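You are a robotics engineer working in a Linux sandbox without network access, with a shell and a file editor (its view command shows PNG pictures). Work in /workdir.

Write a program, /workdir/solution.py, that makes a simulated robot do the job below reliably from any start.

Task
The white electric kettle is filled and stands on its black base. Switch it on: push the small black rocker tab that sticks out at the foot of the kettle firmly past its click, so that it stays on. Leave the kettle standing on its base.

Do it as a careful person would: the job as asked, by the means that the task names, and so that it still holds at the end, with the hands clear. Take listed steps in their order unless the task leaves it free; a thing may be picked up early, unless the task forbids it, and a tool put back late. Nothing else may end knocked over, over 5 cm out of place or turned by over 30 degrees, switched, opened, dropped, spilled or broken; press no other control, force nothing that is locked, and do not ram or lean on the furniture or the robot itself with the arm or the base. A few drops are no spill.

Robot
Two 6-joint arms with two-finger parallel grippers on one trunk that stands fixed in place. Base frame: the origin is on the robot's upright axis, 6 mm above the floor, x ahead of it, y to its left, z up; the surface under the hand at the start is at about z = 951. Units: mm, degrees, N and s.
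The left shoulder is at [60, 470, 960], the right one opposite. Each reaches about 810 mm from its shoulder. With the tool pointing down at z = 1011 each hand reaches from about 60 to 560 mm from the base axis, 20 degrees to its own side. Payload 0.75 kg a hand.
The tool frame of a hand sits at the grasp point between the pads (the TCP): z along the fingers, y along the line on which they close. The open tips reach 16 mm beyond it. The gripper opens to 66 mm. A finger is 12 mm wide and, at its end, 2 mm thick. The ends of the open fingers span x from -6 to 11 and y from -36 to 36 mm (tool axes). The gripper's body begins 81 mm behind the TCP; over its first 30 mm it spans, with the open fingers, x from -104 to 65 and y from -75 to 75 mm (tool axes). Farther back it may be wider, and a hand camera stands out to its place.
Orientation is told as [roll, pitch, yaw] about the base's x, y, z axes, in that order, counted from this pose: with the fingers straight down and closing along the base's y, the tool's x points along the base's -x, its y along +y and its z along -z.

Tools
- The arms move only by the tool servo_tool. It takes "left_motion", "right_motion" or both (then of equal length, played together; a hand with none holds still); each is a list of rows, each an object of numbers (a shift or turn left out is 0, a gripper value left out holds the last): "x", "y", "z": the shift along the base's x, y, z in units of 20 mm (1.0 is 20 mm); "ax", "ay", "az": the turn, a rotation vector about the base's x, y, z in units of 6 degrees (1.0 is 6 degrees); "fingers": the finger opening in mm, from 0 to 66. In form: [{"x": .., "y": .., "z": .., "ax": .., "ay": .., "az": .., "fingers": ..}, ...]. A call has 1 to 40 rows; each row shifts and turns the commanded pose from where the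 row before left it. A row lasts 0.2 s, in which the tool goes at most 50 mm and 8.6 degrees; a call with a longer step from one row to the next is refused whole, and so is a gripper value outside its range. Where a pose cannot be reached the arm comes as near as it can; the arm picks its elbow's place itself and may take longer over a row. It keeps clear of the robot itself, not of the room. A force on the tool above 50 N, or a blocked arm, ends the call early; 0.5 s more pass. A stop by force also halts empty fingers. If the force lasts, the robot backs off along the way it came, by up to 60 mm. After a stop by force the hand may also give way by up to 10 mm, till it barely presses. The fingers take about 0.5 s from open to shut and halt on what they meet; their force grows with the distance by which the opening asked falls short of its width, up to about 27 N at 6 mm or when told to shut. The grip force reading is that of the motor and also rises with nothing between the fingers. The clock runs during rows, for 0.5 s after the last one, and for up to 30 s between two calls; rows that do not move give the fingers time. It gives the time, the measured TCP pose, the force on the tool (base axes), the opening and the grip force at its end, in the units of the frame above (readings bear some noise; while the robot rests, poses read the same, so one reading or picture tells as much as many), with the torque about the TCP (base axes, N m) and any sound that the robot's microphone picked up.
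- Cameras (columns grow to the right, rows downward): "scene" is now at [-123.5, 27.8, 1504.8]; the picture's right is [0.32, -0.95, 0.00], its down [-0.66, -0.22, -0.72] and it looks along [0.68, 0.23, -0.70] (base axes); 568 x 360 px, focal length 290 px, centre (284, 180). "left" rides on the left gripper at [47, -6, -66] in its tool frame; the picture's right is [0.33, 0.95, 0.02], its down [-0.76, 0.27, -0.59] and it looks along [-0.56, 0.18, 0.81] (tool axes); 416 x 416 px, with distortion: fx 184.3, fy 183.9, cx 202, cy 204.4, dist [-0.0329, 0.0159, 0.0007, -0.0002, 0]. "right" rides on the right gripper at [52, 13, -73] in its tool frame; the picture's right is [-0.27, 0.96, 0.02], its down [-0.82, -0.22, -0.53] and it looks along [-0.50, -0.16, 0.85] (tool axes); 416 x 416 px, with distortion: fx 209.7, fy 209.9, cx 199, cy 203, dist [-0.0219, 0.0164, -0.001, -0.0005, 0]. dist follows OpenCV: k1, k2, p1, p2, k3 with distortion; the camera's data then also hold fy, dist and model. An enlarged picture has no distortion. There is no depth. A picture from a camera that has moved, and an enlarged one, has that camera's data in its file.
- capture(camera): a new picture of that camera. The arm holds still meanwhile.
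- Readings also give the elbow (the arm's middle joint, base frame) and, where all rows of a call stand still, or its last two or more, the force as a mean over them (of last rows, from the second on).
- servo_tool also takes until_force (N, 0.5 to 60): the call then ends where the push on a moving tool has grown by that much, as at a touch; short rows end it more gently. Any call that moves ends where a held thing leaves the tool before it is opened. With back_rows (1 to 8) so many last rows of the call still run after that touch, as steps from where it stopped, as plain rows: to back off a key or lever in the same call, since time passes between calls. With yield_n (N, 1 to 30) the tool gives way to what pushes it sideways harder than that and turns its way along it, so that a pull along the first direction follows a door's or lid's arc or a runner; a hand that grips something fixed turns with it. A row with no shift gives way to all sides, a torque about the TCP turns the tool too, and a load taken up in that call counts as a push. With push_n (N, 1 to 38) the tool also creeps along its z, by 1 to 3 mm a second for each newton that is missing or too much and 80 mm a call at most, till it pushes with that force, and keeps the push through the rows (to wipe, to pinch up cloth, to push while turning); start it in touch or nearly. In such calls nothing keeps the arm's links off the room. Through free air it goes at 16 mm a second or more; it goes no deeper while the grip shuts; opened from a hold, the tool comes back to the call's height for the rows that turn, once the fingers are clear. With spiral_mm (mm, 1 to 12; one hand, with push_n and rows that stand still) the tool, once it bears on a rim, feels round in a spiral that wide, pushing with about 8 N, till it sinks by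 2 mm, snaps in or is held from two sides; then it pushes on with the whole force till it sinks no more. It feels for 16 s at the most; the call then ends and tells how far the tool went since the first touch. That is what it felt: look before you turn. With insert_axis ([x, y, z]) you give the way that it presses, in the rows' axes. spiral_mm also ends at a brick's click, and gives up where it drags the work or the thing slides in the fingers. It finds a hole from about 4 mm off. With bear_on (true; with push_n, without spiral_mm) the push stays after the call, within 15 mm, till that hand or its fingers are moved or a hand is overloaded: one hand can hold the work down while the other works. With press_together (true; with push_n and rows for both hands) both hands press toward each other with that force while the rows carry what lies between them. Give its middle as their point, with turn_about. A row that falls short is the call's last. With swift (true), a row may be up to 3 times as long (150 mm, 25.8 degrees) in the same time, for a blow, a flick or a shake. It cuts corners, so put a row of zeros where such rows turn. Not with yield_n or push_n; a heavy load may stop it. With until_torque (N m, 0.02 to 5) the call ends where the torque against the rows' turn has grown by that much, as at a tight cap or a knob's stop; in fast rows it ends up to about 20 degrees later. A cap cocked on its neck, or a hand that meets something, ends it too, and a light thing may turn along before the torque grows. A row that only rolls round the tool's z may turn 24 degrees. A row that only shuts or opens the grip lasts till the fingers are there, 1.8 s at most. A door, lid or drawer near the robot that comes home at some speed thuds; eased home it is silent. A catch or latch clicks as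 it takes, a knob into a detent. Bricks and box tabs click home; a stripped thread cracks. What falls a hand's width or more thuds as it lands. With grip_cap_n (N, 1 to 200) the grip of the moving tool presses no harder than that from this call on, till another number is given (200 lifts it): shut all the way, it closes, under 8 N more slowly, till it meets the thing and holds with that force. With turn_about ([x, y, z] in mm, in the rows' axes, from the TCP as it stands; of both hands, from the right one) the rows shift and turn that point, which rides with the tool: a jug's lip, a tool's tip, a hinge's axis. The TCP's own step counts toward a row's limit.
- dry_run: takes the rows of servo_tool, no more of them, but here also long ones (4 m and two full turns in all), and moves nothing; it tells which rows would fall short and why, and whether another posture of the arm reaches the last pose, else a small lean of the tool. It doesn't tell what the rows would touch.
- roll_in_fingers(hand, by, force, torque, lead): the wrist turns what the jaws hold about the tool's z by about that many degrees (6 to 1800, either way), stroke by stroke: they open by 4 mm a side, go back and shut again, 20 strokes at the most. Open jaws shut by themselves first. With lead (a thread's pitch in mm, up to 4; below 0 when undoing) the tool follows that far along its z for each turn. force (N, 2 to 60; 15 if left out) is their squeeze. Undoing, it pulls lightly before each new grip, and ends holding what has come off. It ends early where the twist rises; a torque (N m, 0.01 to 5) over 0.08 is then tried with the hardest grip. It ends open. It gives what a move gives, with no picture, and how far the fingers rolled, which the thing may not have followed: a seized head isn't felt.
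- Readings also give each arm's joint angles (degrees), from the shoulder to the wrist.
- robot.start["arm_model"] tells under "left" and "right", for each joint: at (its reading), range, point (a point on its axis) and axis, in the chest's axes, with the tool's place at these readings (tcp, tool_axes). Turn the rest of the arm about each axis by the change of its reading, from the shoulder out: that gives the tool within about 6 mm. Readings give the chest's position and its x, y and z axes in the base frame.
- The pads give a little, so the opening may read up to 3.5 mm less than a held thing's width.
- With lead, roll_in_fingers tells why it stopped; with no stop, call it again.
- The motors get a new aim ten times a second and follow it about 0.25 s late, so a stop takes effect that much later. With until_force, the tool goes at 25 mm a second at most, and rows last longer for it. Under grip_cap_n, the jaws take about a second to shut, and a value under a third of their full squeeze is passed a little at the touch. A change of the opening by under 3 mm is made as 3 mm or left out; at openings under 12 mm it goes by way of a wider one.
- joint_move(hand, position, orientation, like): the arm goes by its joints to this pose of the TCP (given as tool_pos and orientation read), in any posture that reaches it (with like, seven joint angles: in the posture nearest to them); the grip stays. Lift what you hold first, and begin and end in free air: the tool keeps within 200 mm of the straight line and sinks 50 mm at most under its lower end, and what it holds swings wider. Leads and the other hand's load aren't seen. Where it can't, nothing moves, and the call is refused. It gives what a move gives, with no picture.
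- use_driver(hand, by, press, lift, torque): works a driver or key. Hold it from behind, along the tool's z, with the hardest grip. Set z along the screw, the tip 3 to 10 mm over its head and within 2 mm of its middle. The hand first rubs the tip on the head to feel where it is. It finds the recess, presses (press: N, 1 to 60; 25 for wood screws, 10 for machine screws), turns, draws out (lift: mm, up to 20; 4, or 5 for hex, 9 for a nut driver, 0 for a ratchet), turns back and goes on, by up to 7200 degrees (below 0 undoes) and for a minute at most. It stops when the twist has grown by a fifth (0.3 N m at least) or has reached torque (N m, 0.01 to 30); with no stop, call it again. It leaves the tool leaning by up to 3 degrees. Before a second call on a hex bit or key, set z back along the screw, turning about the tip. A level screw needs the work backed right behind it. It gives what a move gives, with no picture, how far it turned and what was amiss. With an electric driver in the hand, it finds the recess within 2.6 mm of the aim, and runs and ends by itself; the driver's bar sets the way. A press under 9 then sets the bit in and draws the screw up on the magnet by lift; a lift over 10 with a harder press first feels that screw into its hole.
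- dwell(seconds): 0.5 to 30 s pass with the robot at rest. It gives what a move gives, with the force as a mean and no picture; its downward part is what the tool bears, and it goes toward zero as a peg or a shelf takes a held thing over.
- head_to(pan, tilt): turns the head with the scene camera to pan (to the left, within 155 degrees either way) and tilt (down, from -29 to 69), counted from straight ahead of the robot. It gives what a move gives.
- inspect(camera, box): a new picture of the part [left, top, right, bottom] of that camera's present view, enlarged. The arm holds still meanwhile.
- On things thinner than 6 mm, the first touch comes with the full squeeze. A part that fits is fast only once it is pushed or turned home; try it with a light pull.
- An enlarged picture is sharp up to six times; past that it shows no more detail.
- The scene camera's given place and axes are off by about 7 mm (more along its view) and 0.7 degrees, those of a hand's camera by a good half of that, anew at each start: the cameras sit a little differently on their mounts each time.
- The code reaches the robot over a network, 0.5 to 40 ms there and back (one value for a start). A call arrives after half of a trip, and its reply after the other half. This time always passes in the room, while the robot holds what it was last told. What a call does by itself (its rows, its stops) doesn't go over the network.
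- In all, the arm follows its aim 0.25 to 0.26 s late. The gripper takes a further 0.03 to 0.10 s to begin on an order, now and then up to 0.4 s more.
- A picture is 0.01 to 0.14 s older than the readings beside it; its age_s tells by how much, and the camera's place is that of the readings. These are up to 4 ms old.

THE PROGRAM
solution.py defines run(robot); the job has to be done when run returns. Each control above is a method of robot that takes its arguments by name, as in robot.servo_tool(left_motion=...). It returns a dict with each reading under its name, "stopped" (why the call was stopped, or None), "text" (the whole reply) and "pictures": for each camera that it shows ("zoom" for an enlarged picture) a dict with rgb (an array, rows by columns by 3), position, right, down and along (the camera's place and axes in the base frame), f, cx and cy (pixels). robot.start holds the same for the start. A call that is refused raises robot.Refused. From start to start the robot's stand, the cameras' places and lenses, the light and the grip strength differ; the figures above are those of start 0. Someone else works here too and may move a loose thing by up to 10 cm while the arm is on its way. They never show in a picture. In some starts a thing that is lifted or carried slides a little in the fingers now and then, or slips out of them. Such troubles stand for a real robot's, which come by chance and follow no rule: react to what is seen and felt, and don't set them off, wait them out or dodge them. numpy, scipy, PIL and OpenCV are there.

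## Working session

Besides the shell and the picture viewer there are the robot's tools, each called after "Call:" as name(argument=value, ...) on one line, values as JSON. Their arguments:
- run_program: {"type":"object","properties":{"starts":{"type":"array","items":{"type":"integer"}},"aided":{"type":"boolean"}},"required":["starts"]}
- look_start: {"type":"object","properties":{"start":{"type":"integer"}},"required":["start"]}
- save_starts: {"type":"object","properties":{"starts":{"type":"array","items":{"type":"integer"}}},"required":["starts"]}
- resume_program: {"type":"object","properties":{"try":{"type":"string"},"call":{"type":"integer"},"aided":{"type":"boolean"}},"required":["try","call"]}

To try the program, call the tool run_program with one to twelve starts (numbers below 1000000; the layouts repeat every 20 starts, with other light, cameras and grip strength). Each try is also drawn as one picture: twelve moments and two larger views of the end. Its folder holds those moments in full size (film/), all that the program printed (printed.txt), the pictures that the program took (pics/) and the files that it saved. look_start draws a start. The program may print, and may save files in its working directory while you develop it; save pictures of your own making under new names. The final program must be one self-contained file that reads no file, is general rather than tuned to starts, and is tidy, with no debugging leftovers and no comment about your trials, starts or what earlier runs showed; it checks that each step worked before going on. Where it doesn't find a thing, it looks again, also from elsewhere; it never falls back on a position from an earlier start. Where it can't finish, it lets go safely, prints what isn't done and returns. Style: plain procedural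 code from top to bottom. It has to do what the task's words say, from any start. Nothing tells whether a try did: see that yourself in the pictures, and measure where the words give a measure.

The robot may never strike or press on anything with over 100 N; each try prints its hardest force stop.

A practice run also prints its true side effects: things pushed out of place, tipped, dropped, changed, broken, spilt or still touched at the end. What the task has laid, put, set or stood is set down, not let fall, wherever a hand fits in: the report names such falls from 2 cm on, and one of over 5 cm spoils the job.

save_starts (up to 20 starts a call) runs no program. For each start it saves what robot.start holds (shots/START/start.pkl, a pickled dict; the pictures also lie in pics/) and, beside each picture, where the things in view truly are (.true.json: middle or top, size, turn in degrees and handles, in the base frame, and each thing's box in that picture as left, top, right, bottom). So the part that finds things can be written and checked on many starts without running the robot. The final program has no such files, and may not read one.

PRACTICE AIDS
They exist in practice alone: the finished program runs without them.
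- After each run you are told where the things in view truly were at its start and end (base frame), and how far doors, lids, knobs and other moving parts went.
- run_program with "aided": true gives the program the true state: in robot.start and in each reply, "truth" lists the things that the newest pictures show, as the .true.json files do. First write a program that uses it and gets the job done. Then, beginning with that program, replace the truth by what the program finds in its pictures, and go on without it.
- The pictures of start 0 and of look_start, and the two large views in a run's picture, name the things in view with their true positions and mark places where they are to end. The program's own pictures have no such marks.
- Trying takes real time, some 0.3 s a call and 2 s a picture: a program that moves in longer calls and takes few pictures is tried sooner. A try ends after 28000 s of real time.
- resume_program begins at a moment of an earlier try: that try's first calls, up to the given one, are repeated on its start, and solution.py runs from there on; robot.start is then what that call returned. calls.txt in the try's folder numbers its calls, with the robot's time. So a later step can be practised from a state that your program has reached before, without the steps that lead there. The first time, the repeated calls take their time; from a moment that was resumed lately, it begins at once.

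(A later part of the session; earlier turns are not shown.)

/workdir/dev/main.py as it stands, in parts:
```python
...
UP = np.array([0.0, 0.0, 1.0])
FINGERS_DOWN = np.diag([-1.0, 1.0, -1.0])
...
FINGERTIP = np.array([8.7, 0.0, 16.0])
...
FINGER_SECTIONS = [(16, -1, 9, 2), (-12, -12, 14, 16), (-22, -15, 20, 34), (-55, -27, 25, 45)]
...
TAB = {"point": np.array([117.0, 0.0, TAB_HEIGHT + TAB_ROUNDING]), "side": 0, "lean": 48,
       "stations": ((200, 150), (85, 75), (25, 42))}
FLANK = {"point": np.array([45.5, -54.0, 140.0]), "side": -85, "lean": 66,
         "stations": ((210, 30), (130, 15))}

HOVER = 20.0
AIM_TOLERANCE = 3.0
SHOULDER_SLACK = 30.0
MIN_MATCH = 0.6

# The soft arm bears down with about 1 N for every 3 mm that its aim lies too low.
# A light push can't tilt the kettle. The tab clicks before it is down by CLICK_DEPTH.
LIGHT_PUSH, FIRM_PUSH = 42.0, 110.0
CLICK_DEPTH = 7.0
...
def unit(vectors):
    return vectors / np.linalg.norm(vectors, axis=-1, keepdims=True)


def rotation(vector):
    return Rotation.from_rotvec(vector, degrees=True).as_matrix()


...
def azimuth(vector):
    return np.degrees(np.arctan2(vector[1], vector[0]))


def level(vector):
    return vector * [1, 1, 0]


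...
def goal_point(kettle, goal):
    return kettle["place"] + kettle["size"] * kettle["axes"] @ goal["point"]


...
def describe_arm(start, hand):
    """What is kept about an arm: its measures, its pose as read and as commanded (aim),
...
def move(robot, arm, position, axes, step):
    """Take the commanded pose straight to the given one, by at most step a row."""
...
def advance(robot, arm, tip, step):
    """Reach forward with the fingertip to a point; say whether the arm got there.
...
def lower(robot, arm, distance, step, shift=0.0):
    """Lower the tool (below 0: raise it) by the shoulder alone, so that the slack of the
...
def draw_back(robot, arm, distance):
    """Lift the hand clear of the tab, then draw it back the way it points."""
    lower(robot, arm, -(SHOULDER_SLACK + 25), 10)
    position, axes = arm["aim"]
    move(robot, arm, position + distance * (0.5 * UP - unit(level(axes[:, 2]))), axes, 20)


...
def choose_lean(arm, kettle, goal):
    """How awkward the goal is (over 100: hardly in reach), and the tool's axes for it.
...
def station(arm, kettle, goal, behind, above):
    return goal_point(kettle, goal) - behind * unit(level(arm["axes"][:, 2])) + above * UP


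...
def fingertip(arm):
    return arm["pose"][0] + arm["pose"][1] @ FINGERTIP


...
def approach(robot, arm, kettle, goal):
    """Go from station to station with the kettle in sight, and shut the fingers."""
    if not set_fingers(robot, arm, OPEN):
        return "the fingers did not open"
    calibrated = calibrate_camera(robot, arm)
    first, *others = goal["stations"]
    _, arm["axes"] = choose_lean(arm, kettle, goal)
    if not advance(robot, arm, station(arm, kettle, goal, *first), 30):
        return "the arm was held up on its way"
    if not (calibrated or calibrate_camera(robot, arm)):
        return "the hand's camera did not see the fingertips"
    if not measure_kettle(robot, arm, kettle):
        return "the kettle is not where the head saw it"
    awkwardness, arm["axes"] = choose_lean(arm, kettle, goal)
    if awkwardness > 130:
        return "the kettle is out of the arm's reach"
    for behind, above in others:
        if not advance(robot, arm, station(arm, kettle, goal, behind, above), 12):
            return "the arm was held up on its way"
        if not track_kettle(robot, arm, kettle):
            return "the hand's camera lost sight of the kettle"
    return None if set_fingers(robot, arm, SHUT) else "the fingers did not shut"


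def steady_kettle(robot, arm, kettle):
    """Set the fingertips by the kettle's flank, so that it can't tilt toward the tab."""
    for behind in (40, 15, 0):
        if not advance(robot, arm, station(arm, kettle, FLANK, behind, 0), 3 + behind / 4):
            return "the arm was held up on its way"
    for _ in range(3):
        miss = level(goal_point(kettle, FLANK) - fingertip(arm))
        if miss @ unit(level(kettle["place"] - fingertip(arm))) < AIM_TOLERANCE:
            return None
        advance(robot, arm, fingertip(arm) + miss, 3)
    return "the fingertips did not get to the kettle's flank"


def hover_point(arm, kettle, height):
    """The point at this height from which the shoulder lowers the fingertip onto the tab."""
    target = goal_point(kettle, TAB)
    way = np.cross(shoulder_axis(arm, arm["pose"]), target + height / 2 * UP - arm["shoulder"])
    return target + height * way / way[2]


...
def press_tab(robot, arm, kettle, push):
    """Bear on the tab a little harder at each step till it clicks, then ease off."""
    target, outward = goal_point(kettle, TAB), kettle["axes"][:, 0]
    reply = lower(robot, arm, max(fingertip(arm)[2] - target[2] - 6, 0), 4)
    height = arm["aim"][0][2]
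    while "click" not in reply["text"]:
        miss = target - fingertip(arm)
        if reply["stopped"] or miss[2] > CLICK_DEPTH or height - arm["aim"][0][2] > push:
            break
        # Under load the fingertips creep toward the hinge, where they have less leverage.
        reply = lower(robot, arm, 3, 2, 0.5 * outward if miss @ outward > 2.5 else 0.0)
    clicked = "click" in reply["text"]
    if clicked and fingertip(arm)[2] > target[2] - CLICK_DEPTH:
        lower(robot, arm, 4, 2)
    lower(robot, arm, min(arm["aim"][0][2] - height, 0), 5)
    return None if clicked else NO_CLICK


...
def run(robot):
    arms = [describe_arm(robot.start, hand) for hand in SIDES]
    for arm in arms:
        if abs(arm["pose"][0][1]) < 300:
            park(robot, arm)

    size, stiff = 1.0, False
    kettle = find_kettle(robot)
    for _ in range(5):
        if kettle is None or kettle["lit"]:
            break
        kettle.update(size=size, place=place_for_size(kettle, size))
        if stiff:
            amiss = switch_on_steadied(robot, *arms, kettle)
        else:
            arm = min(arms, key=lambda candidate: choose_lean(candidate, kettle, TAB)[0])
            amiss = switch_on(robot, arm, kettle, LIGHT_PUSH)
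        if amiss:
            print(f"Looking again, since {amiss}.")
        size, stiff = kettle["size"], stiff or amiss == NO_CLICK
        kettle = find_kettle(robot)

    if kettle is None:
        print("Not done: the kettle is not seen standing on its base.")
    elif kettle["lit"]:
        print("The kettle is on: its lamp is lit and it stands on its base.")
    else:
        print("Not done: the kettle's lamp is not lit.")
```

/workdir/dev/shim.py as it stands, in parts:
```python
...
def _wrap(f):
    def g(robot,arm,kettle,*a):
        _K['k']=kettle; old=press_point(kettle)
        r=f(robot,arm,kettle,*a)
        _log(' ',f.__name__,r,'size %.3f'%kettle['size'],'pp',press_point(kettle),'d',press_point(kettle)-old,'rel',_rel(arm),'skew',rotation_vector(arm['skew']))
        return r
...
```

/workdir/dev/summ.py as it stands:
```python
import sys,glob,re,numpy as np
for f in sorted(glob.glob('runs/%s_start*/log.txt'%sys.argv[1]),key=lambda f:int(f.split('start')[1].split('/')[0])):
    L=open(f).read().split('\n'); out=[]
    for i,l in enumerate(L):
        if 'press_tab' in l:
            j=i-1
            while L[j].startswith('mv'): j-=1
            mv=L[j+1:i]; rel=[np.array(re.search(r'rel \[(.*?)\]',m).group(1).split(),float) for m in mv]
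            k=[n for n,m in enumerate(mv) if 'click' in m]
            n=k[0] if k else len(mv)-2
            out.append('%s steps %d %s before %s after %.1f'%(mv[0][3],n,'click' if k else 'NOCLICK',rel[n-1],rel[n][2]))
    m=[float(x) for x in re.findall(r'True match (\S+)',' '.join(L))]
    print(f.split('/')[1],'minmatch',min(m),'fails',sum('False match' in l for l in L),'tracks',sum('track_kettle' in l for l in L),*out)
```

Call:
run_program(starts=[11,14])

```text
start 11: the program ran to its end; ended at 358 s after 252 calls; force stops 0; side effects: none; picture: runs/014_start11/film.png
truly, at the start (base frame, mm): kettle switch middle [571.0, -54.0, 1002.0], turned to 0.0 degrees (shut 0.0, open 14.0); dish brush middle [326.0, -623.0, 983.0], turned -116.0 degrees; food waste caddy lid middle [710.0, -372.0, 1176.0], turned to -0.0 degrees (shut 0.0, open 108.0); food waste caddy middle [711.0, -372.0, 1065.0], turned -128.0 degrees; tea towel middle [405.0, -82.0, 964.0], its own corners [[277.0, -255.0, 962.0], [282.0, -254.0, 964.0], [281.0, -247.0, 965.0], [281.0, -241.0, 968.0]], 26% lying open
truly, at the end (base frame, mm): kettle switch middle [571.0, -63.0, 1002.0], turned to 0.0 degrees (shut 0.0, open 14.0); tea towel middle [405.0, -82.0, 964.0], its own corners [[277.0, -255.0, 962.0], [282.0, -254.0, 964.0], [281.0, -247.0, 965.0], [281.0, -241.0, 968.0]], 26% lying open; dish brush middle [326.0, -623.0, 983.0], turned -116.0 degrees; food waste caddy lid middle [710.0, -372.0, 1176.0], turned to -0.0 degrees (shut 0.0, open 108.0)
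truly, parts that move: kettle switch turns from 0 (shut) to 14 (open) degrees: 0 at the start, 0 to 0.8 on the way, 0 at the end; food waste caddy lid turns from 0 (shut) to 108 (open) degrees: -0 at the start, -0 to -0 on the way, -0 at the end; kettle lid turns from 0 (shut) to 82 (open) degrees: -0 at the start, -0 to -0 on the way, -0 at the end; wall cupboard light button slides from 0 (shut) to 2 (open) mm: -0 at the start, -0 to -0 on the way, -0 at the end; food waste caddy handle turns from -94 (shut) to 94 (open) degrees: -94 at the start, -94 to -94 on the way, -94 at the end
Looking again, since the tab did not click.
Looking again, since the tab did not click.
Looking again, since the tab did not click.
Looking again, since the tab did not click.
Looking again, since the tab did not click.
Not done: the kettle's lamp is not lit.

start 14: the program ran to its end; ended at 125 s after 90 calls; force stops 0; side effects: none; picture: runs/014_start14/film.png
truly, at the start (base frame, mm): kettle switch middle [495.0, 65.0, 907.0], turned to 0.0 degrees (shut 0.0, open 14.0); tea towel middle [351.0, 17.0, 874.0], its own corners [[261.0, -154.0, 872.0], [266.0, -152.0, 874.0], [264.0, -146.0, 875.0], [263.0, -141.0, 877.0]], 26% lying open; kettle lid middle [581.0, 125.0, 1077.0], turned to -0.0 degrees (shut 0.0, open 82.0); kettle middle [584.0, 99.0, 980.0], turned -83.0 degrees; food waste caddy lid middle [631.0, -175.0, 1066.0], turned to -0.0 degrees (shut 0.0, open 108.0); kettle base middle [580.0, 129.0, 882.0], turned -83.0 degrees; food waste caddy middle [631.0, -174.0, 965.0], turned -40.0 degrees; food waste caddy handle middle [686.0, -109.0, 1024.0], turned to -94.0 degrees (shut -94.0, open 94.0)
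truly, at the end (base frame, mm): kettle switch middle [496.0, 66.0, 898.0], turned to 14.0 degrees (shut 0.0, open 14.0); wall cupboard light button middle [542.0, 155.0, 1345.0], slid to -0.0 (shut 0.0, open 2.0); dish brush middle [344.0, -506.0, 890.0], turned -93.0 degrees; kettle lid middle [581.0, 125.0, 1077.0], turned to -0.0 degrees (shut 0.0, open 82.0); food waste caddy lid middle [631.0, -175.0, 1066.0], turned to -0.0 degrees (shut 0.0, open 108.0)
truly, parts that move: kettle switch turns from 0 (shut) to 14 (open) degrees: 0 at the start, 0 to 14 on the way, 14 at the end; kettle lid turns from 0 (shut) to 82 (open) degrees: -0 at the start, -0 to -0 on the way, -0 at the end; food waste caddy lid turns from 0 (shut) to 108 (open) degrees: -0 at the start, -0 to -0 on the way, -0 at the end; food waste caddy handle turns from -94 (shut) to 94 (open) degrees: -94 at the start, -94 to -94 on the way, -94 at the end; wall cupboard light button slides from 0 (shut) to 2 (open) mm: -0 at the start, -0 to -0 on the way, -0 at the end
Looking again, since the tab did not click.
The kettle is on: its lamp is lit and it stands on its base.
```

```bash
cd /workdir && sed -n '26,80p' runs/014_start11/log.txt | cut -c1-135
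```

```text
mv r 28.4 rel [-4.   0.4  1.4] F [5.4, 5.1, 12.4] q [ 43.   32.1  62.1 -17.8  41.4] 
mv r 29.6 rel [-4.2  0.7  1.4] F [2.8, 2.9, 13.1] q [ 43.   32.2  62.1 -17.9  41.3] 
mv r 30.7 rel [-4.4  0.7  1.3] F [-1.9, -1.0, 12.0] q [ 43.   32.2  62.1 -18.   41.3] 
mv r 31.8 rel [-5.2  0.2  1. ] F [6.7, 7.2, 16.6] q [ 43.   32.2  62.2 -18.   40.9] 
mv r 32.9 rel [-5.5 -0.   0.8] F [11.1, 10.4, 20.7] q [ 43.   32.2  62.3 -18.   40.7] 
mv r 34.0 rel [-5.3  1.   0.8] F [-7.4, -7.4, 11.2] q [ 43.   32.2  62.5 -18.3  40.7] 
mv r 35.1 rel [-5.7  1.1  0.7] F [13.6, 11.6, 24.1] q [ 43.   32.2  62.6 -18.5  40.4] 
mv r 37.7 rel [-0.1  1.   1.6] F [13.3, 13.8, 5.9] q [ 43.   31.4  63.2 -17.5  41.3] 
  press_tab the tab did not click size 1.051 pp [ 563.9  -55.8 1004.8] d [0. 0. 0.] rel [-0.1  1.   1.6] skew [-0.6 -0.7  0.6]
mv r 39.6 rel [ 5.8  2.2 39.8] F [14.1, 13.2, 2.0] q [ 43.   27.6  63.6 -17.2  41.7] 
mv r 41.9 rel [141.9   2.6 125. ] F [13.7, 12.6, 5.0] q [ 48.8   0.   87.5 -22.4  45.8] 
mv r 45.0 rel [398.   99.2 165.5] F [1.9, 3.4, -4.1] q [ 35.  -15.3  81.5  -0.4 114.6] 
   fit 6 kettle_outline True match 0.97 tab 0.88 lit False
   fit 7 fingers_outline True match 1.00
mv l 52.8 rel [  53.7 -204.3   28.1] F [-5.8, 4.8, 0.8] q [ 27.9 -10.  106.1  47.8  24.9] 
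   fit 8 kettle_outline True match 0.89 tab 0.91 lit False
  measure_kettle True size 1.056 pp [ 603.2   27.8 1109.2] d [-0.9  1.6 -6.7] rel [  53.6 -202.5   34.8] skew [-1.7  2.7  0.8]
mv l 55.3 rel [  23.9 -128.1    9.7] F [-14.3, 4.9, -3.4] q [27.9  6.6 91.2 55.7 28.4] 
   fit 9 kettle_outline True match 0.76 tab 0.75 lit False
  track_kettle True size 1.056 pp [ 603.2   27.6 1109.3] d [ 0.1 -0.1  0.1] rel [  23.9 -128.2    9.5] skew [-1.5  2.8  1. ]
mv l 56.9 rel [  24.3 -127.9    9.5] F [-14.4, 6.8, -5.8] q [27.9  6.8 90.9 55.4 28.8] 
 approach None cost 3 side -80 lean 68
mv l 59.0 rel [  3.2 -40.4  -0.8] F [-17.2, 10.9, -4.6] q [31.9 24.  67.8 42.1 29.4] 
mv l 60.6 rel [  2.2 -14.2  -0. ] F [-20.6, 12.6, -6.5] q [33.4 29.5 58.6 36.3 31.2] 
mv l 62.3 rel [ 0.3  0.2 -0.7] F [-21.9, 13.5, -7.4] q [34.  33.1 52.7 33.2 32.8] 
  steady_kettle None size 1.056 pp [ 603.2   27.6 1109.3] d [0. 0. 0.] rel [ 0.3  0.2 -0.7] skew [-1.5  2.8  1. ]
mv r 64.6 rel [396.   98.2 168. ] F [0.0, 2.3, 2.7] q [ 35.  -15.3  81.5  -0.4 114.6] 
   fit 10 fingers_outline True match 1.00
mv r 67.8 rel [196.    0.1 161. ] F [-0.2, 0.9, 7.2] q [ 52.6  -7.9  88.7 -22.6  55.6] 
   fit 11 kettle_outline True match 0.94 tab 0.88 lit False
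  measure_kettle True size 1.052 pp [ 560.6  -58.4 1003.6] d [-2.1 -0.6  1.1] rel [193.9   0.6 159.9] skew [-0.4 -1.1  0.5]
mv r 71.4 rel [87.2 -0.1 66.4] F [-12.3, -11.9, -4.4] q [ 46.5  11.1  83.1 -21.8  41.7] 
   fit 12 kettle_outline True match 0.95 tab 0.81 lit False
  track_kettle True size 1.052 pp [ 562.8  -57.  1003.2] d [ 2.2  1.4 -0.4] rel [89.7  0.1 66.7] skew [-0.4 -1.   0.5]
mv r 73.4 rel [25.1 -2.8 42.5] F [-16.0, -14.6, -7.3] q [ 44.3  24.1  68.4 -18.8  42.1] 
   fit 13 kettle_outline True match 0.92 tab 0.81 lit False
  track_kettle True size 1.052 pp [ 563.9  -56.8 1004.6] d [1.1 0.3 1.4] rel [26.2 -3.1 41.2] skew [-0.6 -0.7  0.6]
mv r 75.0 rel [25.9 -2.9 41.2] F [-12.9, -13.8, -5.4] q [ 44.2  24.2  68.4 -18.9  42.1] 
 approach None cost 0 side -0 lean 49
mv r 76.9 rel [ 2.1  1.6 18.9] F [-14.3, -12.7, -3.7] q [ 43.1  29.6  63.6 -18.   41.5] 
   fit 14 kettle_outline True match 0.76 tab 0.84 lit False
  track_kettle True size 1.052 pp [ 563.5  -56.4 1004.9] d [-0.3  0.4  0.3] rel [ 2.   2.1 18.5] skew [-0.4 -0.7  0.7]
mv r 78.6 rel [-1.   0.5 12.7] F [3.0, 3.4, 7.2] q [ 43.   30.3  63.6 -18.1  40.5] 
mv r 79.7 rel [-0.9  1.   4.5] F [-12.8, -12.0, -2.7] q [ 43.   31.   63.6 -17.8  40.8] 
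mv r 80.8 rel [-1.4  0.7  4.6] F [-2.0, -0.6, 5.6] q [ 43.   31.   63.6 -17.8  40.6] 
mv r 82.0 rel [-0.4  1.1  1.8] F [-14.0, -13.8, -3.8] q [ 42.9  31.1  63.9 -17.8  40.6] 
mv r 83.1 rel [-0.8  1.9  1.6] F [-10.0, -9.8, 1.4] q [ 42.9  31.1  63.9 -18.2  40.6] 
mv r 84.2 rel [-1.3  1.9  1.5] F [-14.4, -13.1, -0.2] q [ 42.9  31.2  63.8 -18.2  40.6] 
mv r 85.3 rel [-2.   1.7  1.3] F [-5.4, -6.4, 6.3] q [ 42.9  31.3  63.8 -18.3  40.4] 
mv r 86.5 rel [-3.   1.5  1.3] F [-4.6, -3.6, 7.3] q [ 43.   31.5  63.3 -18.3  40.6] 
mv r 87.6 rel [-3.4  1.3  1.3] F [-0.4, 0.2, 10.2] q [ 43.   31.6  63.3 -18.3  40.5] 
mv r 88.7 rel [-3.9  1.   1.3] F [2.1, 3.7, 13.6] q [ 43.   31.6  63.3 -18.2  40.2] 
mv r 89.8 rel [-3.8  0.1  1.1] F [-7.2, -5.8, 7.1] q [ 43.   31.6  63.4 -18.1  40. ] 
mv r 90.9 rel [-4.  -0.   1.1] F [7.0, 6.0, 15.6] q [ 43.   31.6  63.4 -18.1  39.8] 
mv r 92.0 rel [-4.1  0.4  0.9] F [-10.1, -10.1, 9.2] q [ 43.   31.6  63.5 -18.3  39.8] 
```

View /workdir/runs/014_start11/film.png

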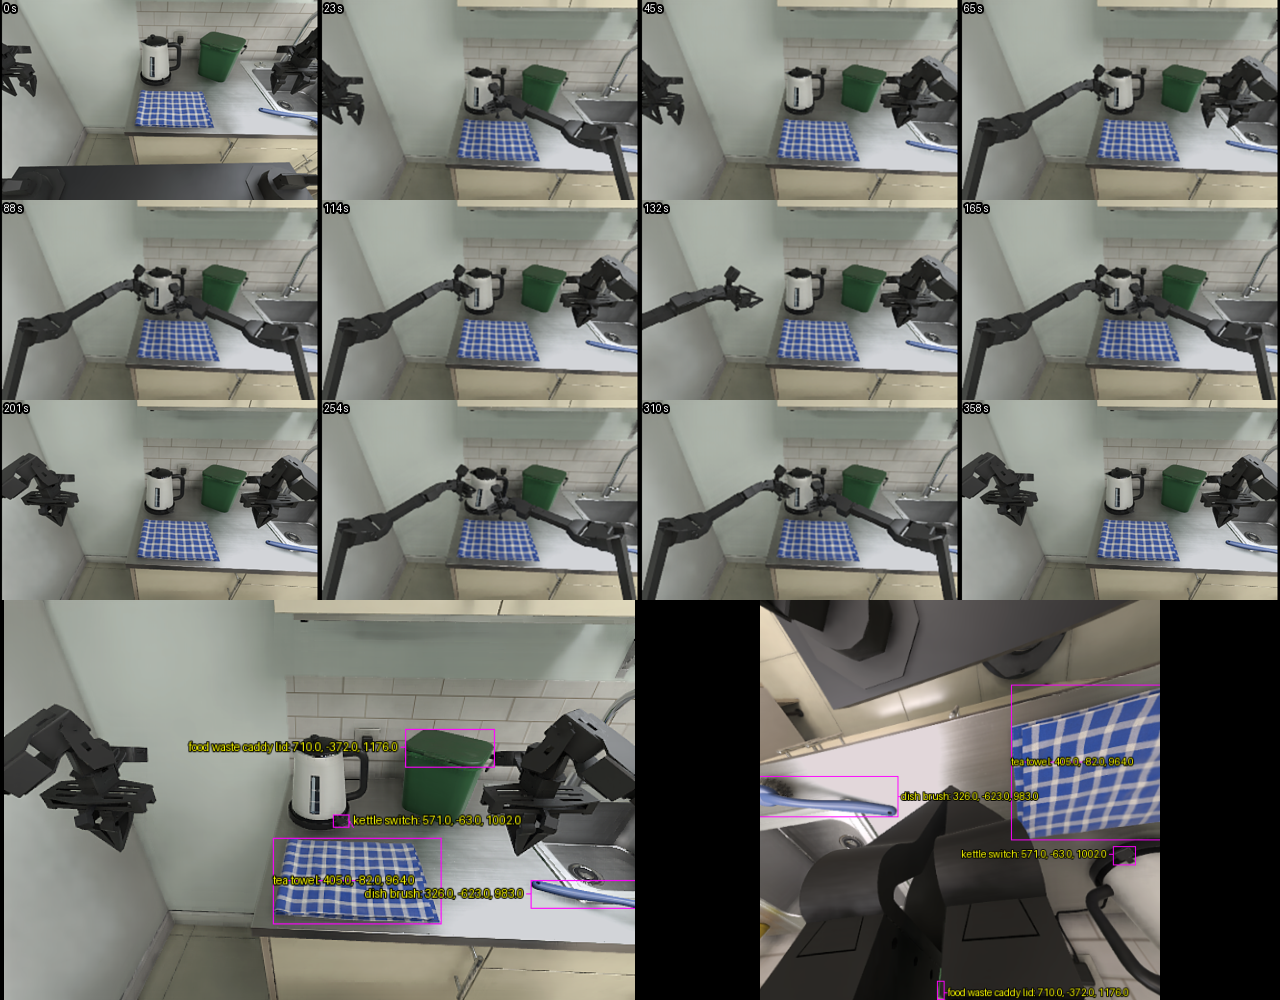

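```bash
cd /workdir && grep -B6 "press_tab" runs/014_start11/log.txt | tail -n +9 | cut -c1-105; grep -B5 "press_tab" runs/014_start14/log.txt | tail -n +8 | cut -c1-120; python3 dev/summ.py 014
```

```text
mv r 98.7 rel [-3.4  0.9 -3.1] F [-2.2, -2.8, 18.8] q [ 43.   31.5  64.4 -18.8  39.1] 
mv r 99.8 rel [-3.3  0.8 -3.1] F [6.7, 4.5, 24.3] q [ 43.   31.5  64.4 -19.   39.1] 
mv r 101.0 rel [-3.3  0.8 -3.3] F [1.8, 3.2, 22.6] q [ 43.   31.5  64.5 -18.9  39. ] 
mv r 102.1 rel [-2.6 -0.6 -6.4] F [6.0, 5.8, 24.0] q [ 43.1  31.5  65.1 -19.1  38.6] 
mv r 103.2 rel [ -1.1  -1.9 -16.4] F [1.2, 2.1, 20.6] q [ 43.3  32.1  65.5 -19.3  38.6] 
mv r 106.7 rel [3.  3.9 1.2] F [15.9, 13.5, 8.4] q [ 42.9  30.   65.9 -18.5  39.5] 
  press_tab the tab did not click size 1.052 pp [ 563.5  -56.4 1004.9] d [0. 0. 0.] rel [3.  3.9 1.2] ske
--
mv r 175.7 rel [-4.7 -1.1 -3.8] F [1.1, 0.8, 18.9] q [ 42.1  30.6  65.3 -14.5  39.2] 
mv r 176.8 rel [-4.6 -1.1 -4.6] F [1.6, 1.7, 19.4] q [ 42.   30.6  65.4 -14.   39.2] 
mv r 178.0 rel [-4.2 -1.3 -5.2] F [-4.9, -5.6, 14.6] q [ 42.1  30.6  65.5 -14.3  39.2] 
mv r 179.1 rel [-4.2 -1.5 -5.1] F [4.5, 5.5, 23.8] q [ 42.1  30.6  65.5 -14.5  39.2] 
mv r 180.2 rel [ -1.8  -3.4 -13.5] F [-2.9, -1.4, 18.2] q [ 42.2  30.9  66.1 -13.9  39.1] 
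mv r 183.3 rel [1.4 1.2 0.1] F [3.5, 3.8, 1.1] q [ 41.9  29.2  66.6 -14.2  39.7] 
  press_tab the tab did not click size 1.048 pp [ 560.5  -62.8 1006.1] d [0. 0. 0.] rel [1.4 1.2 0.1] ske
--
mv r 252.4 rel [-4.3  1.7 -3.2] F [0.2, -0.3, 16.8] q [ 41.   29.6  67.8 -12.5  35.7] 
mv r 253.5 rel [-3.1  0.8 -6. ] F [-0.9, -1.5, 15.2] q [ 41.1  29.6  68.3 -12.8  35.5] 
mv r 254.7 rel [-3.   0.8 -6.2] F [-0.7, -1.3, 15.1] q [ 41.2  29.6  68.3 -13.   35.5] 
mv r 255.8 rel [-2.9  0.8 -6.3] F [-1.1, -1.1, 18.4] q [ 41.1  29.6  68.3 -12.9  35.5] 
mv r 256.9 rel [ -2.8  -0.1 -11.1] F [-4.4, -2.5, 14.2] q [ 41.1  29.9  68.5 -12.3  35.4] 
mv r 260.0 rel [2.2 2.9 1.4] F [7.5, 7.2, 1.9] q [ 41.   28.3  69.  -12.6  36.3] 
  press_tab the tab did not click size 1.060 pp [ 563.2  -64.6 1004.8] d [0. 0. 0.] rel [2.2 2.9 1.4] ske
--
mv r 330.5 rel [-2.  -0.6 -1.5] F [-5.1, -4.6, 14.8] q [ 41.7  30.5  66.2 -14.9  36.9] 
mv r 331.6 rel [-2.  -0.6 -1.6] F [-7.1, -6.9, 16.5] q [ 41.7  30.5  66.2 -14.9  36.9] 
mv r 332.7 rel [-1.3 -1.3 -4.7] F [2.9, 3.4, 21.9] q [ 41.8  30.5  66.7 -14.9  36.5] 
mv r 333.9 rel [-1.  -2.  -5.8] F [-1.9, 0.5, 22.2] q [ 41.8  30.6  66.8 -14.8  36.5] 
mv r 335.0 rel [  0.9  -2.9 -14.6] F [-11.6, -8.0, 19.0] q [ 41.9  31.2  66.8 -14.5  37.2] 
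mv r 338.3 rel [2.3 0.4 3.2] F [10.8, 9.9, 3.5] q [ 41.6  29.5  67.  -14.2  37.3] 
  press_tab the tab did not click size 1.053 pp [ 567.2  -61.7 1003.2] d [0. 0. 0.] rel [2.3 0.4 3.2] ske
mv r 99.3 rel [-3.5 -1.1  0.3] F [5.4, 7.8, 17.3] q [ 55.2  43.   62.2 -26.5  30.1] 
mv r 100.4 rel [-2.6 -0.7  0.2] F [10.9, 17.0, 21.0] q [ 55.2  42.8  62.7 -26.9  29.8] 
mv r 101.5 rel [-2.6 -0.5  0.3] F [5.7, 8.5, 18.7] q [ 55.2  42.8  62.7 -27.1  29.8] 
mv r 102.6 rel [  0.6   0.2 -12.4] F [-2.1, -4.4, 16.9] q [ 55.3  43.6  62.9 -26.8  30.5]  heard: click
mv r 105.5 rel [  3.2   0.7 -10.4] F [13.1, 19.2, -1.7] q [ 55.2  43.   63.3 -26.1  30.9] 
  press_tab None size 0.953 pp [488.7  64.2 910.8] d [0. 0. 0.] rel [  3.2   0.7 -10.4] skew [-1.1 -1.2  1.1]
014_start11 minmatch 0.71 fails 0 tracks 19 r steps 15 NOCLICK before [-5.3  1.   0.8] after 0.7 r steps 22 NOCLICK before [-2.6 -0.6 -6.4] after -16.4 r steps 20 NOCLICK before [-4.2 -1.5 -5.1] after -13.5 r steps 20 NOCLICK before [-2.9  0.8 -6.3] after -11.1 r steps 21 NOCLICK before [-1.  -2.  -5.8] after -14.6
014_start14 minmatch 0.74 fails 0 tracks 7 r steps 15 NOCLICK before [-4.   1.4  0.2] after 0.2 r steps 18 click before [-2.6 -0.5  0.3] after -12.4
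```

```bash
cd /workdir && grep -n " 79.7 s" runs/014_start11/calls.txt; python3 -c "
import pickle,sys; sys.path.insert(0,'dev'); import main
s=pickle.load(open('shots/11/start.pkl','rb')); print(main.describe_arm(s,'left'))" | head -2; cat > solution.py <<'EOF'
import numpy as np
def run(robot):
    s=robot.start; h='right'
    p0=np.array(s[h+'_tool_pos']); sh=np.array([60,-470,960.]); l0=np.array(s['left_tool_pos'])
    a=np.radians(-153); out=np.array([np.cos(a),np.sin(a),0]); side=np.cross([0,0,1],out); B=np.array([out,side,[0,0,1]])
    ax=np.cross([0,0,1],p0-sh); ax/=np.linalg.norm(ax); L=np.hypot(*(p0-sh)[:2])
    n=0
    robot.inspect(camera='scene',box=[220,100,350,230])
    for i in range(35):
        w=3/L*ax; d=np.cross(w,p0-sh)+(0 if i<5 else 0.5)*out
        row=dict(zip(('x','y','z','ax','ay','az'),(np.r_[d/20,np.degrees(w)/6]/2).tolist()))
        r=robot.servo_tool(**{h+'_motion':[row,row,{}]}); n+=1
        tr=[x['now'] for x in r.get('truth',[]) if x['name']=='kettle switch']+[(x['centre'],x.get('tilt')) for x in r.get('truth',[]) if x['name'] in('kettle','kettle base')]
        e=np.array(r[h+'_tool_pos'])-p0
        if i>10: print(i,np.round(B@e,1),np.round(B@(r['left_tool_pos']-l0),1),r['stopped'] or '',tr)
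        if 'click' in r['text'] or r['stopped'] or e[2]<-12: break
    robot.inspect(camera='scene',box=[220,100,350,230])
    robot.servo_tool(**{h+'_motion':[{'z':0.3}]*(n//2+8)})
EOF
```

```text
60:60 79.7 s servo_tool
{'hand': 'left', 'shoulder': array([ 60.1, 469.9, 959.9]), 'links': array([305.8520067 , 299.91058668, 199.70663484]), 'pose': (array([ 300. ,  470.5, 1157.5]), array([[-0.99997411, -0.00173314, -0.00698429],
       [-0.00174529,  0.99999698,  0.00173314],
```

Call:
resume_program(try="014_start11", call=60, aided=true)

```text
start 11: the program ran to its end; ended at 109 s after 25 calls; force stops 0; side effects: none; picture: runs/015_start11/film.png
truly, at the start (base frame, mm): kettle switch middle [571.0, -54.0, 1002.0], turned to 0.0 degrees (shut 0.0, open 14.0); dish brush middle [326.0, -623.0, 983.0], turned -116.0 degrees; food waste caddy lid middle [710.0, -372.0, 1176.0], turned to -0.0 degrees (shut 0.0, open 108.0); food waste caddy middle [711.0, -372.0, 1065.0], turned -128.0 degrees; tea towel middle [405.0, -82.0, 964.0], its own corners [[277.0, -255.0, 962.0], [282.0, -254.0, 964.0], [281.0, -247.0, 965.0], [281.0, -241.0, 968.0]], 26% lying open
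truly, at the end (base frame, mm): kettle switch middle [568.0, -57.0, 1002.0], turned to 0.0 degrees (shut 0.0, open 14.0); kettle lid middle [674.0, -7.0, 1190.0], turned to -0.0 degrees (shut 0.0, open 82.0); kettle middle [672.0, -37.0, 1082.0], turned -93.0 degrees; kettle base middle [676.0, 2.0, 973.0], turned -92.0 degrees; tea towel middle [405.0, -82.0, 964.0], its own corners [[277.0, -255.0, 962.0], [282.0, -254.0, 964.0], [281.0, -247.0, 965.0], [281.0, -241.0, 968.0]], 26% lying open; kettle base cord middle [857.0, -96.0, 984.0]; food waste caddy middle [711.0, -372.0, 1065.0], turned -128.0 degrees; kettle base plug middle [903.0, -164.0, 1110.0], turned -92.0 degrees; food waste caddy lid middle [710.0, -372.0, 1176.0], turned to -0.0 degrees (shut 0.0, open 108.0); food waste caddy handle middle [784.0, -429.0, 1130.0], turned to -94.0 degrees (shut -94.0, open 94.0)
truly, parts that move: kettle switch turns from 0 (shut) to 14 (open) degrees: 0 at the start, 0 to 0.8 on the way, 0 at the end; food waste caddy lid turns from 0 (shut) to 108 (open) degrees: -0 at the start, -0 to -0 on the way, -0 at the end; kettle lid turns from 0 (shut) to 82 (open) degrees: -0 at the start, -0 to -0 on the way, -0 at the end; food waste caddy handle turns from -94 (shut) to 94 (open) degrees: -94 at the start, -94 to -94 on the way, -94 at the end
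11 [-3.8  0.4 -3.8] [0.  0.1 0. ]  [0.5, ([675.0, -32.0, 1082.0], 0), ([676.0, 2.0, 973.0], 0)]
12 [-4.6 -0.1 -3.7] [0.  0.1 0. ]  [0.6, ([675.0, -32.0, 1082.0], 0), ([676.0, 2.0, 973.0], 0)]
13 [-4.4 -1.4 -4.3] [0.  0.1 0. ]  [0.8, ([674.0, -32.0, 1083.0], 0), ([676.0, 2.0, 973.0], 0)]
14 [-4.7 -0.8 -4.1] [0.  0.1 0. ]  [0.8, ([675.0, -32.0, 1082.0], 0), ([676.0, 2.0, 973.0], 0)]
15 [-4.9 -0.3 -4. ] [0.  0.1 0. ]  [0.8, ([675.0, -32.0, 1082.0], 0), ([676.0, 2.0, 973.0], 0)]
16 [-4.9 -0.2 -4. ] [0.  0.1 0. ]  [0.7, ([675.0, -32.0, 1082.0], 0), ([676.0, 2.0, 973.0], 0)]
17 [-4.5 -1.3 -4.7] [0.  0.1 0. ]  [0.7, ([673.0, -33.0, 1083.0], 1), ([676.0, 2.0, 973.0], 0)]
18 [-4.3 -0.8 -5.2] [0.  0.1 0. ]  [0.7, ([672.0, -33.0, 1084.0], 2), ([676.0, 2.0, 973.0], 0)]
19 [-4.3 -1.  -5.3] [0.  0.1 0. ]  [0.8, ([672.0, -34.0, 1084.0], 2), ([676.0, 2.0, 973.0], 0)]
20 [-3.1 -2.1 -9.4] [ 1.4  0.5 -0.2]  [0.8, ([664.0, -41.0, 1089.0], 7), ([676.0, 2.0, 973.0], 0)]
21 [ -2.7  -5.5 -20.3] [ 1.6  0.7 -0.4]  [0.6, ([642.0, -63.0, 1096.0], 22), ([676.0, 2.0, 973.0], 0)]
```

```bash
cd /workdir && ls runs/015_start11/pics | grep zoom | grep png; python3 -c "
import glob,cv2,numpy as np
f=sorted(glob.glob('runs/015_start11/pics/*zoom*.png'))[-2:]
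cv2.imwrite('/tmp/a.png',np.hstack([cv2.imread(x) for x in f]))"
```

```text
075_zoom.png
102_zoom.png
```

View /tmp/a.png

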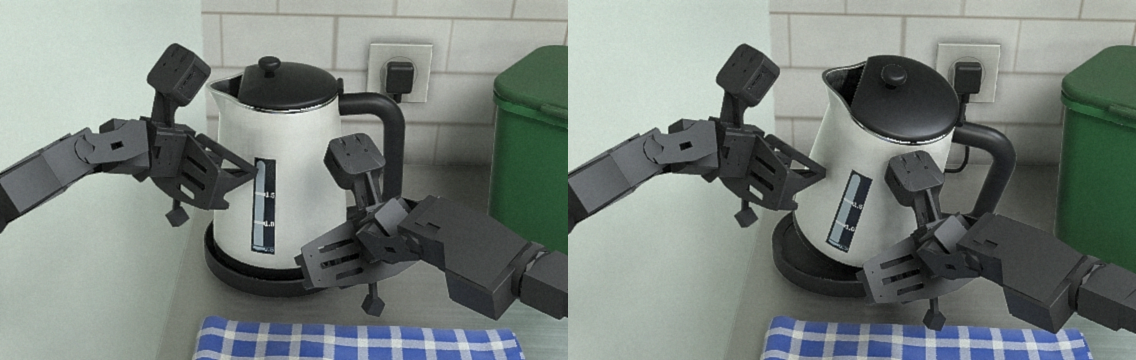

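```bash
cd /workdir && python3 - <<'EOF'
import numpy as np,glob
np.set_printoptions(precision=0,suppress=True,linewidth=200)
for f in sorted(glob.glob('runs/009_start*/rec.npy'))+['runs/012_start17/rec.npy']:
    r=np.load(f); d=(r[-1,9:12]-r[-1,12:15])*[1,1,0]; L=np.linalg.norm(d); d/=L
    print(f.split('/')[1],int(L),int(r[-1,0]),' '.join('%d/%d'%(-a[3:6]@d,a[5]) for a in r[-10:]))
EOF
```

```text
009_start1 683 81 11/20 29/16 17/22 34/15 15/24 29/21 24/25 30/24 44/20 -15/4
009_start10 657 99 17/24 26/20 30/23 21/25 28/25 22/29 37/25 35/26 24/33 -4/1
009_start11 664 105 6/26 25/23 12/28 9/31 21/27 37/23 14/34 23/29 19/33 19/29
009_start12 655 87 22/24 9/28 22/26 14/30 31/26 21/30 32/30 22/31 28/33 20/26
009_start14 691 111 3/31 14/29 24/29 31/31 19/33 31/30 1/36 22/38 10/36 16/34
009_start16 652 102 20/21 26/20 16/26 32/23 26/26 10/36 36/26 29/29 34/29 12/-3
009_start19 693 99 18/24 41/19 33/23 43/22 40/24 34/25 14/34 30/30 32/32 12/-3
009_start3 697 84 25/17 4/24 26/20 7/24 29/24 29/25 37/23 7/31 13/33 -16/3
009_start37 727 102 6/24 -5/31 32/17 -1/31 17/26 26/22 0/32 41/19 10/31 -27/9
009_start5 613 81 29/22 23/25 30/26 28/27 36/26 22/32 21/35 24/33 24/36 19/27
009_start7 721 87 0/22 17/18 -17/30 37/12 38/12 38/15 18/23 28/22 34/20 -21/7
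009_start8 694 81 13/20 32/16 11/22 9/24 34/19 36/22 10/29 30/25 36/25 -13/4
012_start17 724 102 29/12 -7/26 11/21 21/19 18/21 12/22 12/25 -2/30 21/23 26/21
```

```bash
cd /workdir && python3 - <<'EOF'
s=open('dev/main.py').read()
s=s.replace('''FLANK = {"point": np.array([45.5, -54.0, 140.0]), "side": -85, "lean": 66,
         "stations": ((210, 30), (130, 15))}''','''FLANK = {"point": np.array([66.0, -17.7, 150.0]), "side": -80, "lean": 70,
         "stations": ((250, 0), (170, -15))}''')
a=s.index('def steady_kettle'); b=s.index('def hover_point')
s=s[:a]+'''def steady_kettle(robot, arm, kettle):
    """Lay the fingertips against the kettle's flank above the tab, so that it can't tilt."""
    target = goal_point(kettle, FLANK)
    inward = unit(level(kettle["place"] - target))
    if not advance(robot, arm, target - 12 * inward, 12):
        return "the arm was held up on its way"
    for _ in range(10):
        gap = (target - fingertip(arm)) @ inward
        if gap < 1 or move(robot, arm, arm["aim"][0] + 2 * inward, arm["axes"], 2)["stopped"]:
            break
    return None if gap < 2 * AIM_TOLERANCE else "the fingertips did not get to the kettle's flank"


'''+s[b:]
s=s.replace("if miss @ outward > 2.5 else","if miss @ outward > 5 else")
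open('dev/main.py','w').write(s)
EOF
cat > dev/reach2.py <<'EOF'
import sys,pickle,json,glob; sys.path.insert(0,'dev')
from main import *
def box(arm,k,g):
    c,ax=choose_lean(arm,k,g); P=goal_point(k,g)-ax@FINGERTIP
    pts=[(x,y,z) for x in np.linspace(-30,30,4) for y in np.linspace(-75,75,11) for z in (-81,-96,-111)]
    pts+=[(x,y,z) for x in np.linspace(-104,65,12) for y in (-25,0,25) for z in (-66,-81,-96,-111)]
    pts+=[(x,s*w,z) for z,b,f,w in FINGER_SECTIONS for x in (b,f) for s in (-1,1)]
    w=P-arm['links'][2]*ax[:,2]-arm['shoulder']
    return '%4.0f side %3.0f lean %2.0f reach %3.0f'%(c,azimuth(-ax[:,2]@k['axes']),np.degrees(np.arccos(-ax[2,2])),np.linalg.norm(w)),P+np.array(pts)@ax.T
for n in range(20):
    s=pickle.load(open('shots/%d/start.pkl'%n,'rb'))
    t=[x for f in glob.glob('shots/%d/pics/*.true.json'%n) for x in json.load(open(f))['things'] if x['name']=='kettle switch'][0]
    ax=rotation(azimuth(np.cross(t['axis'],UP))*UP); size=0.923+(t['pivot'][2]-880)*0.151/139
    k={'axes':ax,'size':size,'place':np.array(t['pivot'])-size*ax@[71.2,0,35.6]}
    l,A=box(describe_arm(s,'left'),k,FLANK); r,B=box(describe_arm(s,'right'),k,TAB)
    print(n,'L',l,'| R',r,'| gap %.0f'%np.linalg.norm(A[:,None]-B,axis=2).min())
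EOF
python3 dev/reach2.py
```

```text
0 L    0 side -80 lean 70 reach 525 | R   10 side   5 lean 54 reach 566 | gap 26
1 L    2 side -75 lean 72 reach 561 | R    0 side   0 lean 48 reach 555 | gap 16
2 L    0 side -80 lean 70 reach 505 | R    0 side   0 lean 48 reach 488 | gap 14
3 L    0 side -80 lean 70 reach 528 | R    0 side   0 lean 48 reach 551 | gap 15
4 L    1 side -80 lean 72 reach 568 | R    0 side   0 lean 48 reach 432 | gap 15
5 L    0 side -80 lean 70 reach 567 | R    0 side  -0 lean 48 reach 471 | gap 14
6 L    0 side -80 lean 70 reach 528 | R   14 side  10 lean 54 reach 569 | gap 27
7 L    0 side -80 lean 70 reach 539 | R   23 side   5 lean 56 reach 572 | gap 32
8 L    0 side -80 lean 70 reach 533 | R    0 side   0 lean 48 reach 550 | gap 15
9 L  124 side -70 lean 78 reach 593 | R    0 side  -0 lean 48 reach 503 | gap 14
10 L    0 side -80 lean 70 reach 483 | R    0 side   0 lean 48 reach 524 | gap 18
11 L   14 side -75 lean 76 reach 568 | R    0 side  -0 lean 48 reach 539 | gap 18
12 L    0 side -80 lean 70 reach 516 | R    0 side  -0 lean 48 reach 514 | gap 14
13 L    1 side -85 lean 70 reach 519 | R    0 side  -0 lean 48 reach 446 | gap 17
14 L    1 side -85 lean 70 reach 415 | R    0 side   0 lean 48 reach 544 | gap 17
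15 L   69 side -65 lean 78 reach 583 | R    1 side   0 lean 50 reach 563 | gap 14
16 L    0 side -80 lean 70 reach 507 | R    0 side   0 lean 48 reach 526 | gap 19
17 L    0 side -80 lean 70 reach 549 | R   65 side  15 lean 56 reach 583 | gap 36
18 L    1 side -85 lean 70 reach 470 | R    0 side  -0 lean 48 reach 552 | gap 16
19 L    2 side -75 lean 72 reach 564 | R    0 side  -0 lean 48 reach 561 | gap 15
```

```bash
cd /workdir && cat > dev/gap.py <<'EOF'
import sys; sys.path.insert(0,'dev')
from main import *
pts=[(x,y,z) for x in np.linspace(-30,30,4) for y in np.linspace(-75,75,11) for z in (-81,-96,-111)]
pts+=[(x,y,z) for x in np.linspace(-104,65,12) for y in (-25,0,25) for z in (-81,-96,-111,-130)]
pts+=[(x,s*w,z) for z,b,f,w in FINGER_SECTIONS+[(-38,-21,23,40),(-70,-27,25,45)] for x in (b,0,f) for s in (-1,1)]
pts=np.array(pts)
def box(p,side,lean):
    ax=rotation((180+side)*UP)@rotation([0,-lean,0])@FINGERS_DOWN
    return np.array(p)*0.93+(pts-FINGERTIP)@ax.T
for rs,rl in ((0,48),(10,52),(15,52)):
  for ls,ll in ((-80,70),(-65,78)):
    o=[]
    for z in (100,115,130,150,170):
        A=box([66,-17.7,z],ls,ll);B=box([112,0,34],rs,rl); D=np.linalg.norm(A[:,None]-B,axis=2); i,j=np.unravel_index(D.argmin(),D.shape)
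        o.append('%d: %.0f'%(z,D.min())+(' %s %s'%(pts[i].round(),pts[j].round()) if z==130 else ''))
    print(rs,rl,ls,ll,*o,sep=' | ')
EOF
python3 dev/gap.py
```

```text
0 | 48 | -80 | 70 | 100: 19 | 115: 22 | 130: 21 [-15. -34. -22.] [-89.  25. -81.] | 150: 14 | 170: 18
0 | 48 | -65 | 78 | 100: 7 | 115: 6 | 130: 4 [ 30. -75. -81.] [-10.  75. -96.] | 150: 7 | 170: 9
10 | 52 | -80 | 70 | 100: 34 | 115: 36 | 130: 30 [-21. -40. -38.] [-104.   25.  -81.] | 150: 22 | 170: 24
10 | 52 | -65 | 78 | 100: 10 | 115: 7 | 130: 10 [ 30. -75. -81.] [-30.  75. -81.] | 150: 16 | 170: 15
15 | 52 | -80 | 70 | 100: 40 | 115: 38 | 130: 32 [-21. -40. -38.] [-104.   25.  -81.] | 150: 24 | 170: 27
15 | 52 | -65 | 78 | 100: 14 | 115: 14 | 130: 16 [ 30. -75. -81.] [-30.  75. -81.] | 150: 18 | 170: 17
```

```bash
cd /workdir && python3 - <<'EOF'
s=open('dev/main.py').read()
s=s.replace('''FLANK = {"point": np.array([66.0, -17.7, 150.0]), "side": -80, "lean": 70,
         "stations": ((250, 0), (170, -15))}''','''FLANK = {"point": np.array([24.0, -66.0, 110.0]), "side": -70, "lean": 58,
         "stations": ((220, 90), (130, 50))}
TOP = {"point": np.array([15.0, -41.5, 218.0]), "side": -70, "lean": 88}''')
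a=s.index('def steady_kettle'); b=s.index('def hover_point')
s=s[:a]+'''def steady_kettle(robot, arm, kettle):
    """From beside the kettle, rest the fingers on its top, so that it can't tilt."""
    awkwardness, arm["axes"] = choose_lean(arm, kettle, TOP)
    if awkwardness > MOST_AWKWARD:
        return "the kettle's top is out of reach"
    for behind, above in ((70, 40), (0, HOVER)):
        if not advance(robot, arm, station(arm, kettle, TOP, behind, above), 10):
            return "the arm was held up on its way"
    top = goal_point(kettle, TOP)[2]
    reply = lower(robot, arm, fingertip(arm)[2] - top + STEADYING_PUSH, 3)
    if reply["stopped"] or fingertip(arm)[2] < top - STEADYING_PUSH / 2:
        return "the fingers did not come to rest on the kettle"
    return None


'''+s[b:]
s=s.replace("if awkwardness > 130:","if awkwardness > MOST_AWKWARD:")
s=s.replace("MIN_MATCH = 0.6\n","MIN_MATCH = 0.6\nMOST_AWKWARD = 130.0\n")
s=s.replace("LIGHT_PUSH, FIRM_PUSH = 42.0, 110.0","LIGHT_PUSH, FIRM_PUSH, STEADYING_PUSH = 42.0, 110.0, 30.0")
s=s.replace('''    """Lift the hand clear of the tab, then draw it back the way it points."""
    lower(robot, arm, -(SHOULDER_SLACK + 25), 10)''','''    """Lift the hand clear of the kettle, then draw it back the way it points."""
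    push = max(0, (arm["pose"][0] + arm["trail"] - arm["aim"][0])[2])
    lower(robot, arm, -(push + SHOULDER_SLACK + 25), 10)''')
open('dev/main.py','w').write(s)
t=open('dev/shim.py').read()
t=t.replace("_K['k']=kettle; old=","_K['k']=kettle; _K.update({'g':TOP} if 'steady' in f.__name__ else {}); old=")
open('dev/shim.py','w').write(t)
EOF
sed -i 's/k,FLANK/k,TOP/' dev/reach2.py; python3 dev/reach2.py | cut -d'|' -f1,3 | paste - -; cat dev/main.py dev/shim.py > solution.py; sed -i 's/size, stiff = 1.0, False/size, stiff = 1.0, True/; s/for _ in range(5):/for _ in range(1):/' solution.py
```

```text
0 L    1 side -75 lean 88 reach 512 | gap 89	1 L    0 side -70 lean 88 reach 554 | gap 73
2 L    0 side -70 lean 88 reach 485 | gap 60	3 L    0 side -70 lean 88 reach 507 | gap 62
4 L    1 side -75 lean 88 reach 550 | gap 58	5 L    1 side -75 lean 88 reach 549 | gap 62
6 L    1 side -75 lean 88 reach 515 | gap 90	7 L    1 side -75 lean 88 reach 527 | gap 98
8 L    1 side -75 lean 88 reach 513 | gap 66	9 L   86 side -60 lean 96 reach 586 | gap 62
10 L    1 side -65 lean 88 reach 464 | gap 68	11 L    4 side -70 lean 90 reach 566 | gap 76
12 L    0 side -70 lean 88 reach 496 | gap 56	13 L    0 side -70 lean 88 reach 492 | gap 57
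14 L    0 side -70 lean 88 reach 389 | gap 58	15 L   75 side -65 lean 96 reach 584 | gap 74
16 L    2 side -80 lean 88 reach 491 | gap 82	17 L    0 side -70 lean 88 reach 538 | gap 96
18 L    0 side -70 lean 88 reach 444 | gap 54	19 L    0 side -70 lean 88 reach 556 | gap 71
```

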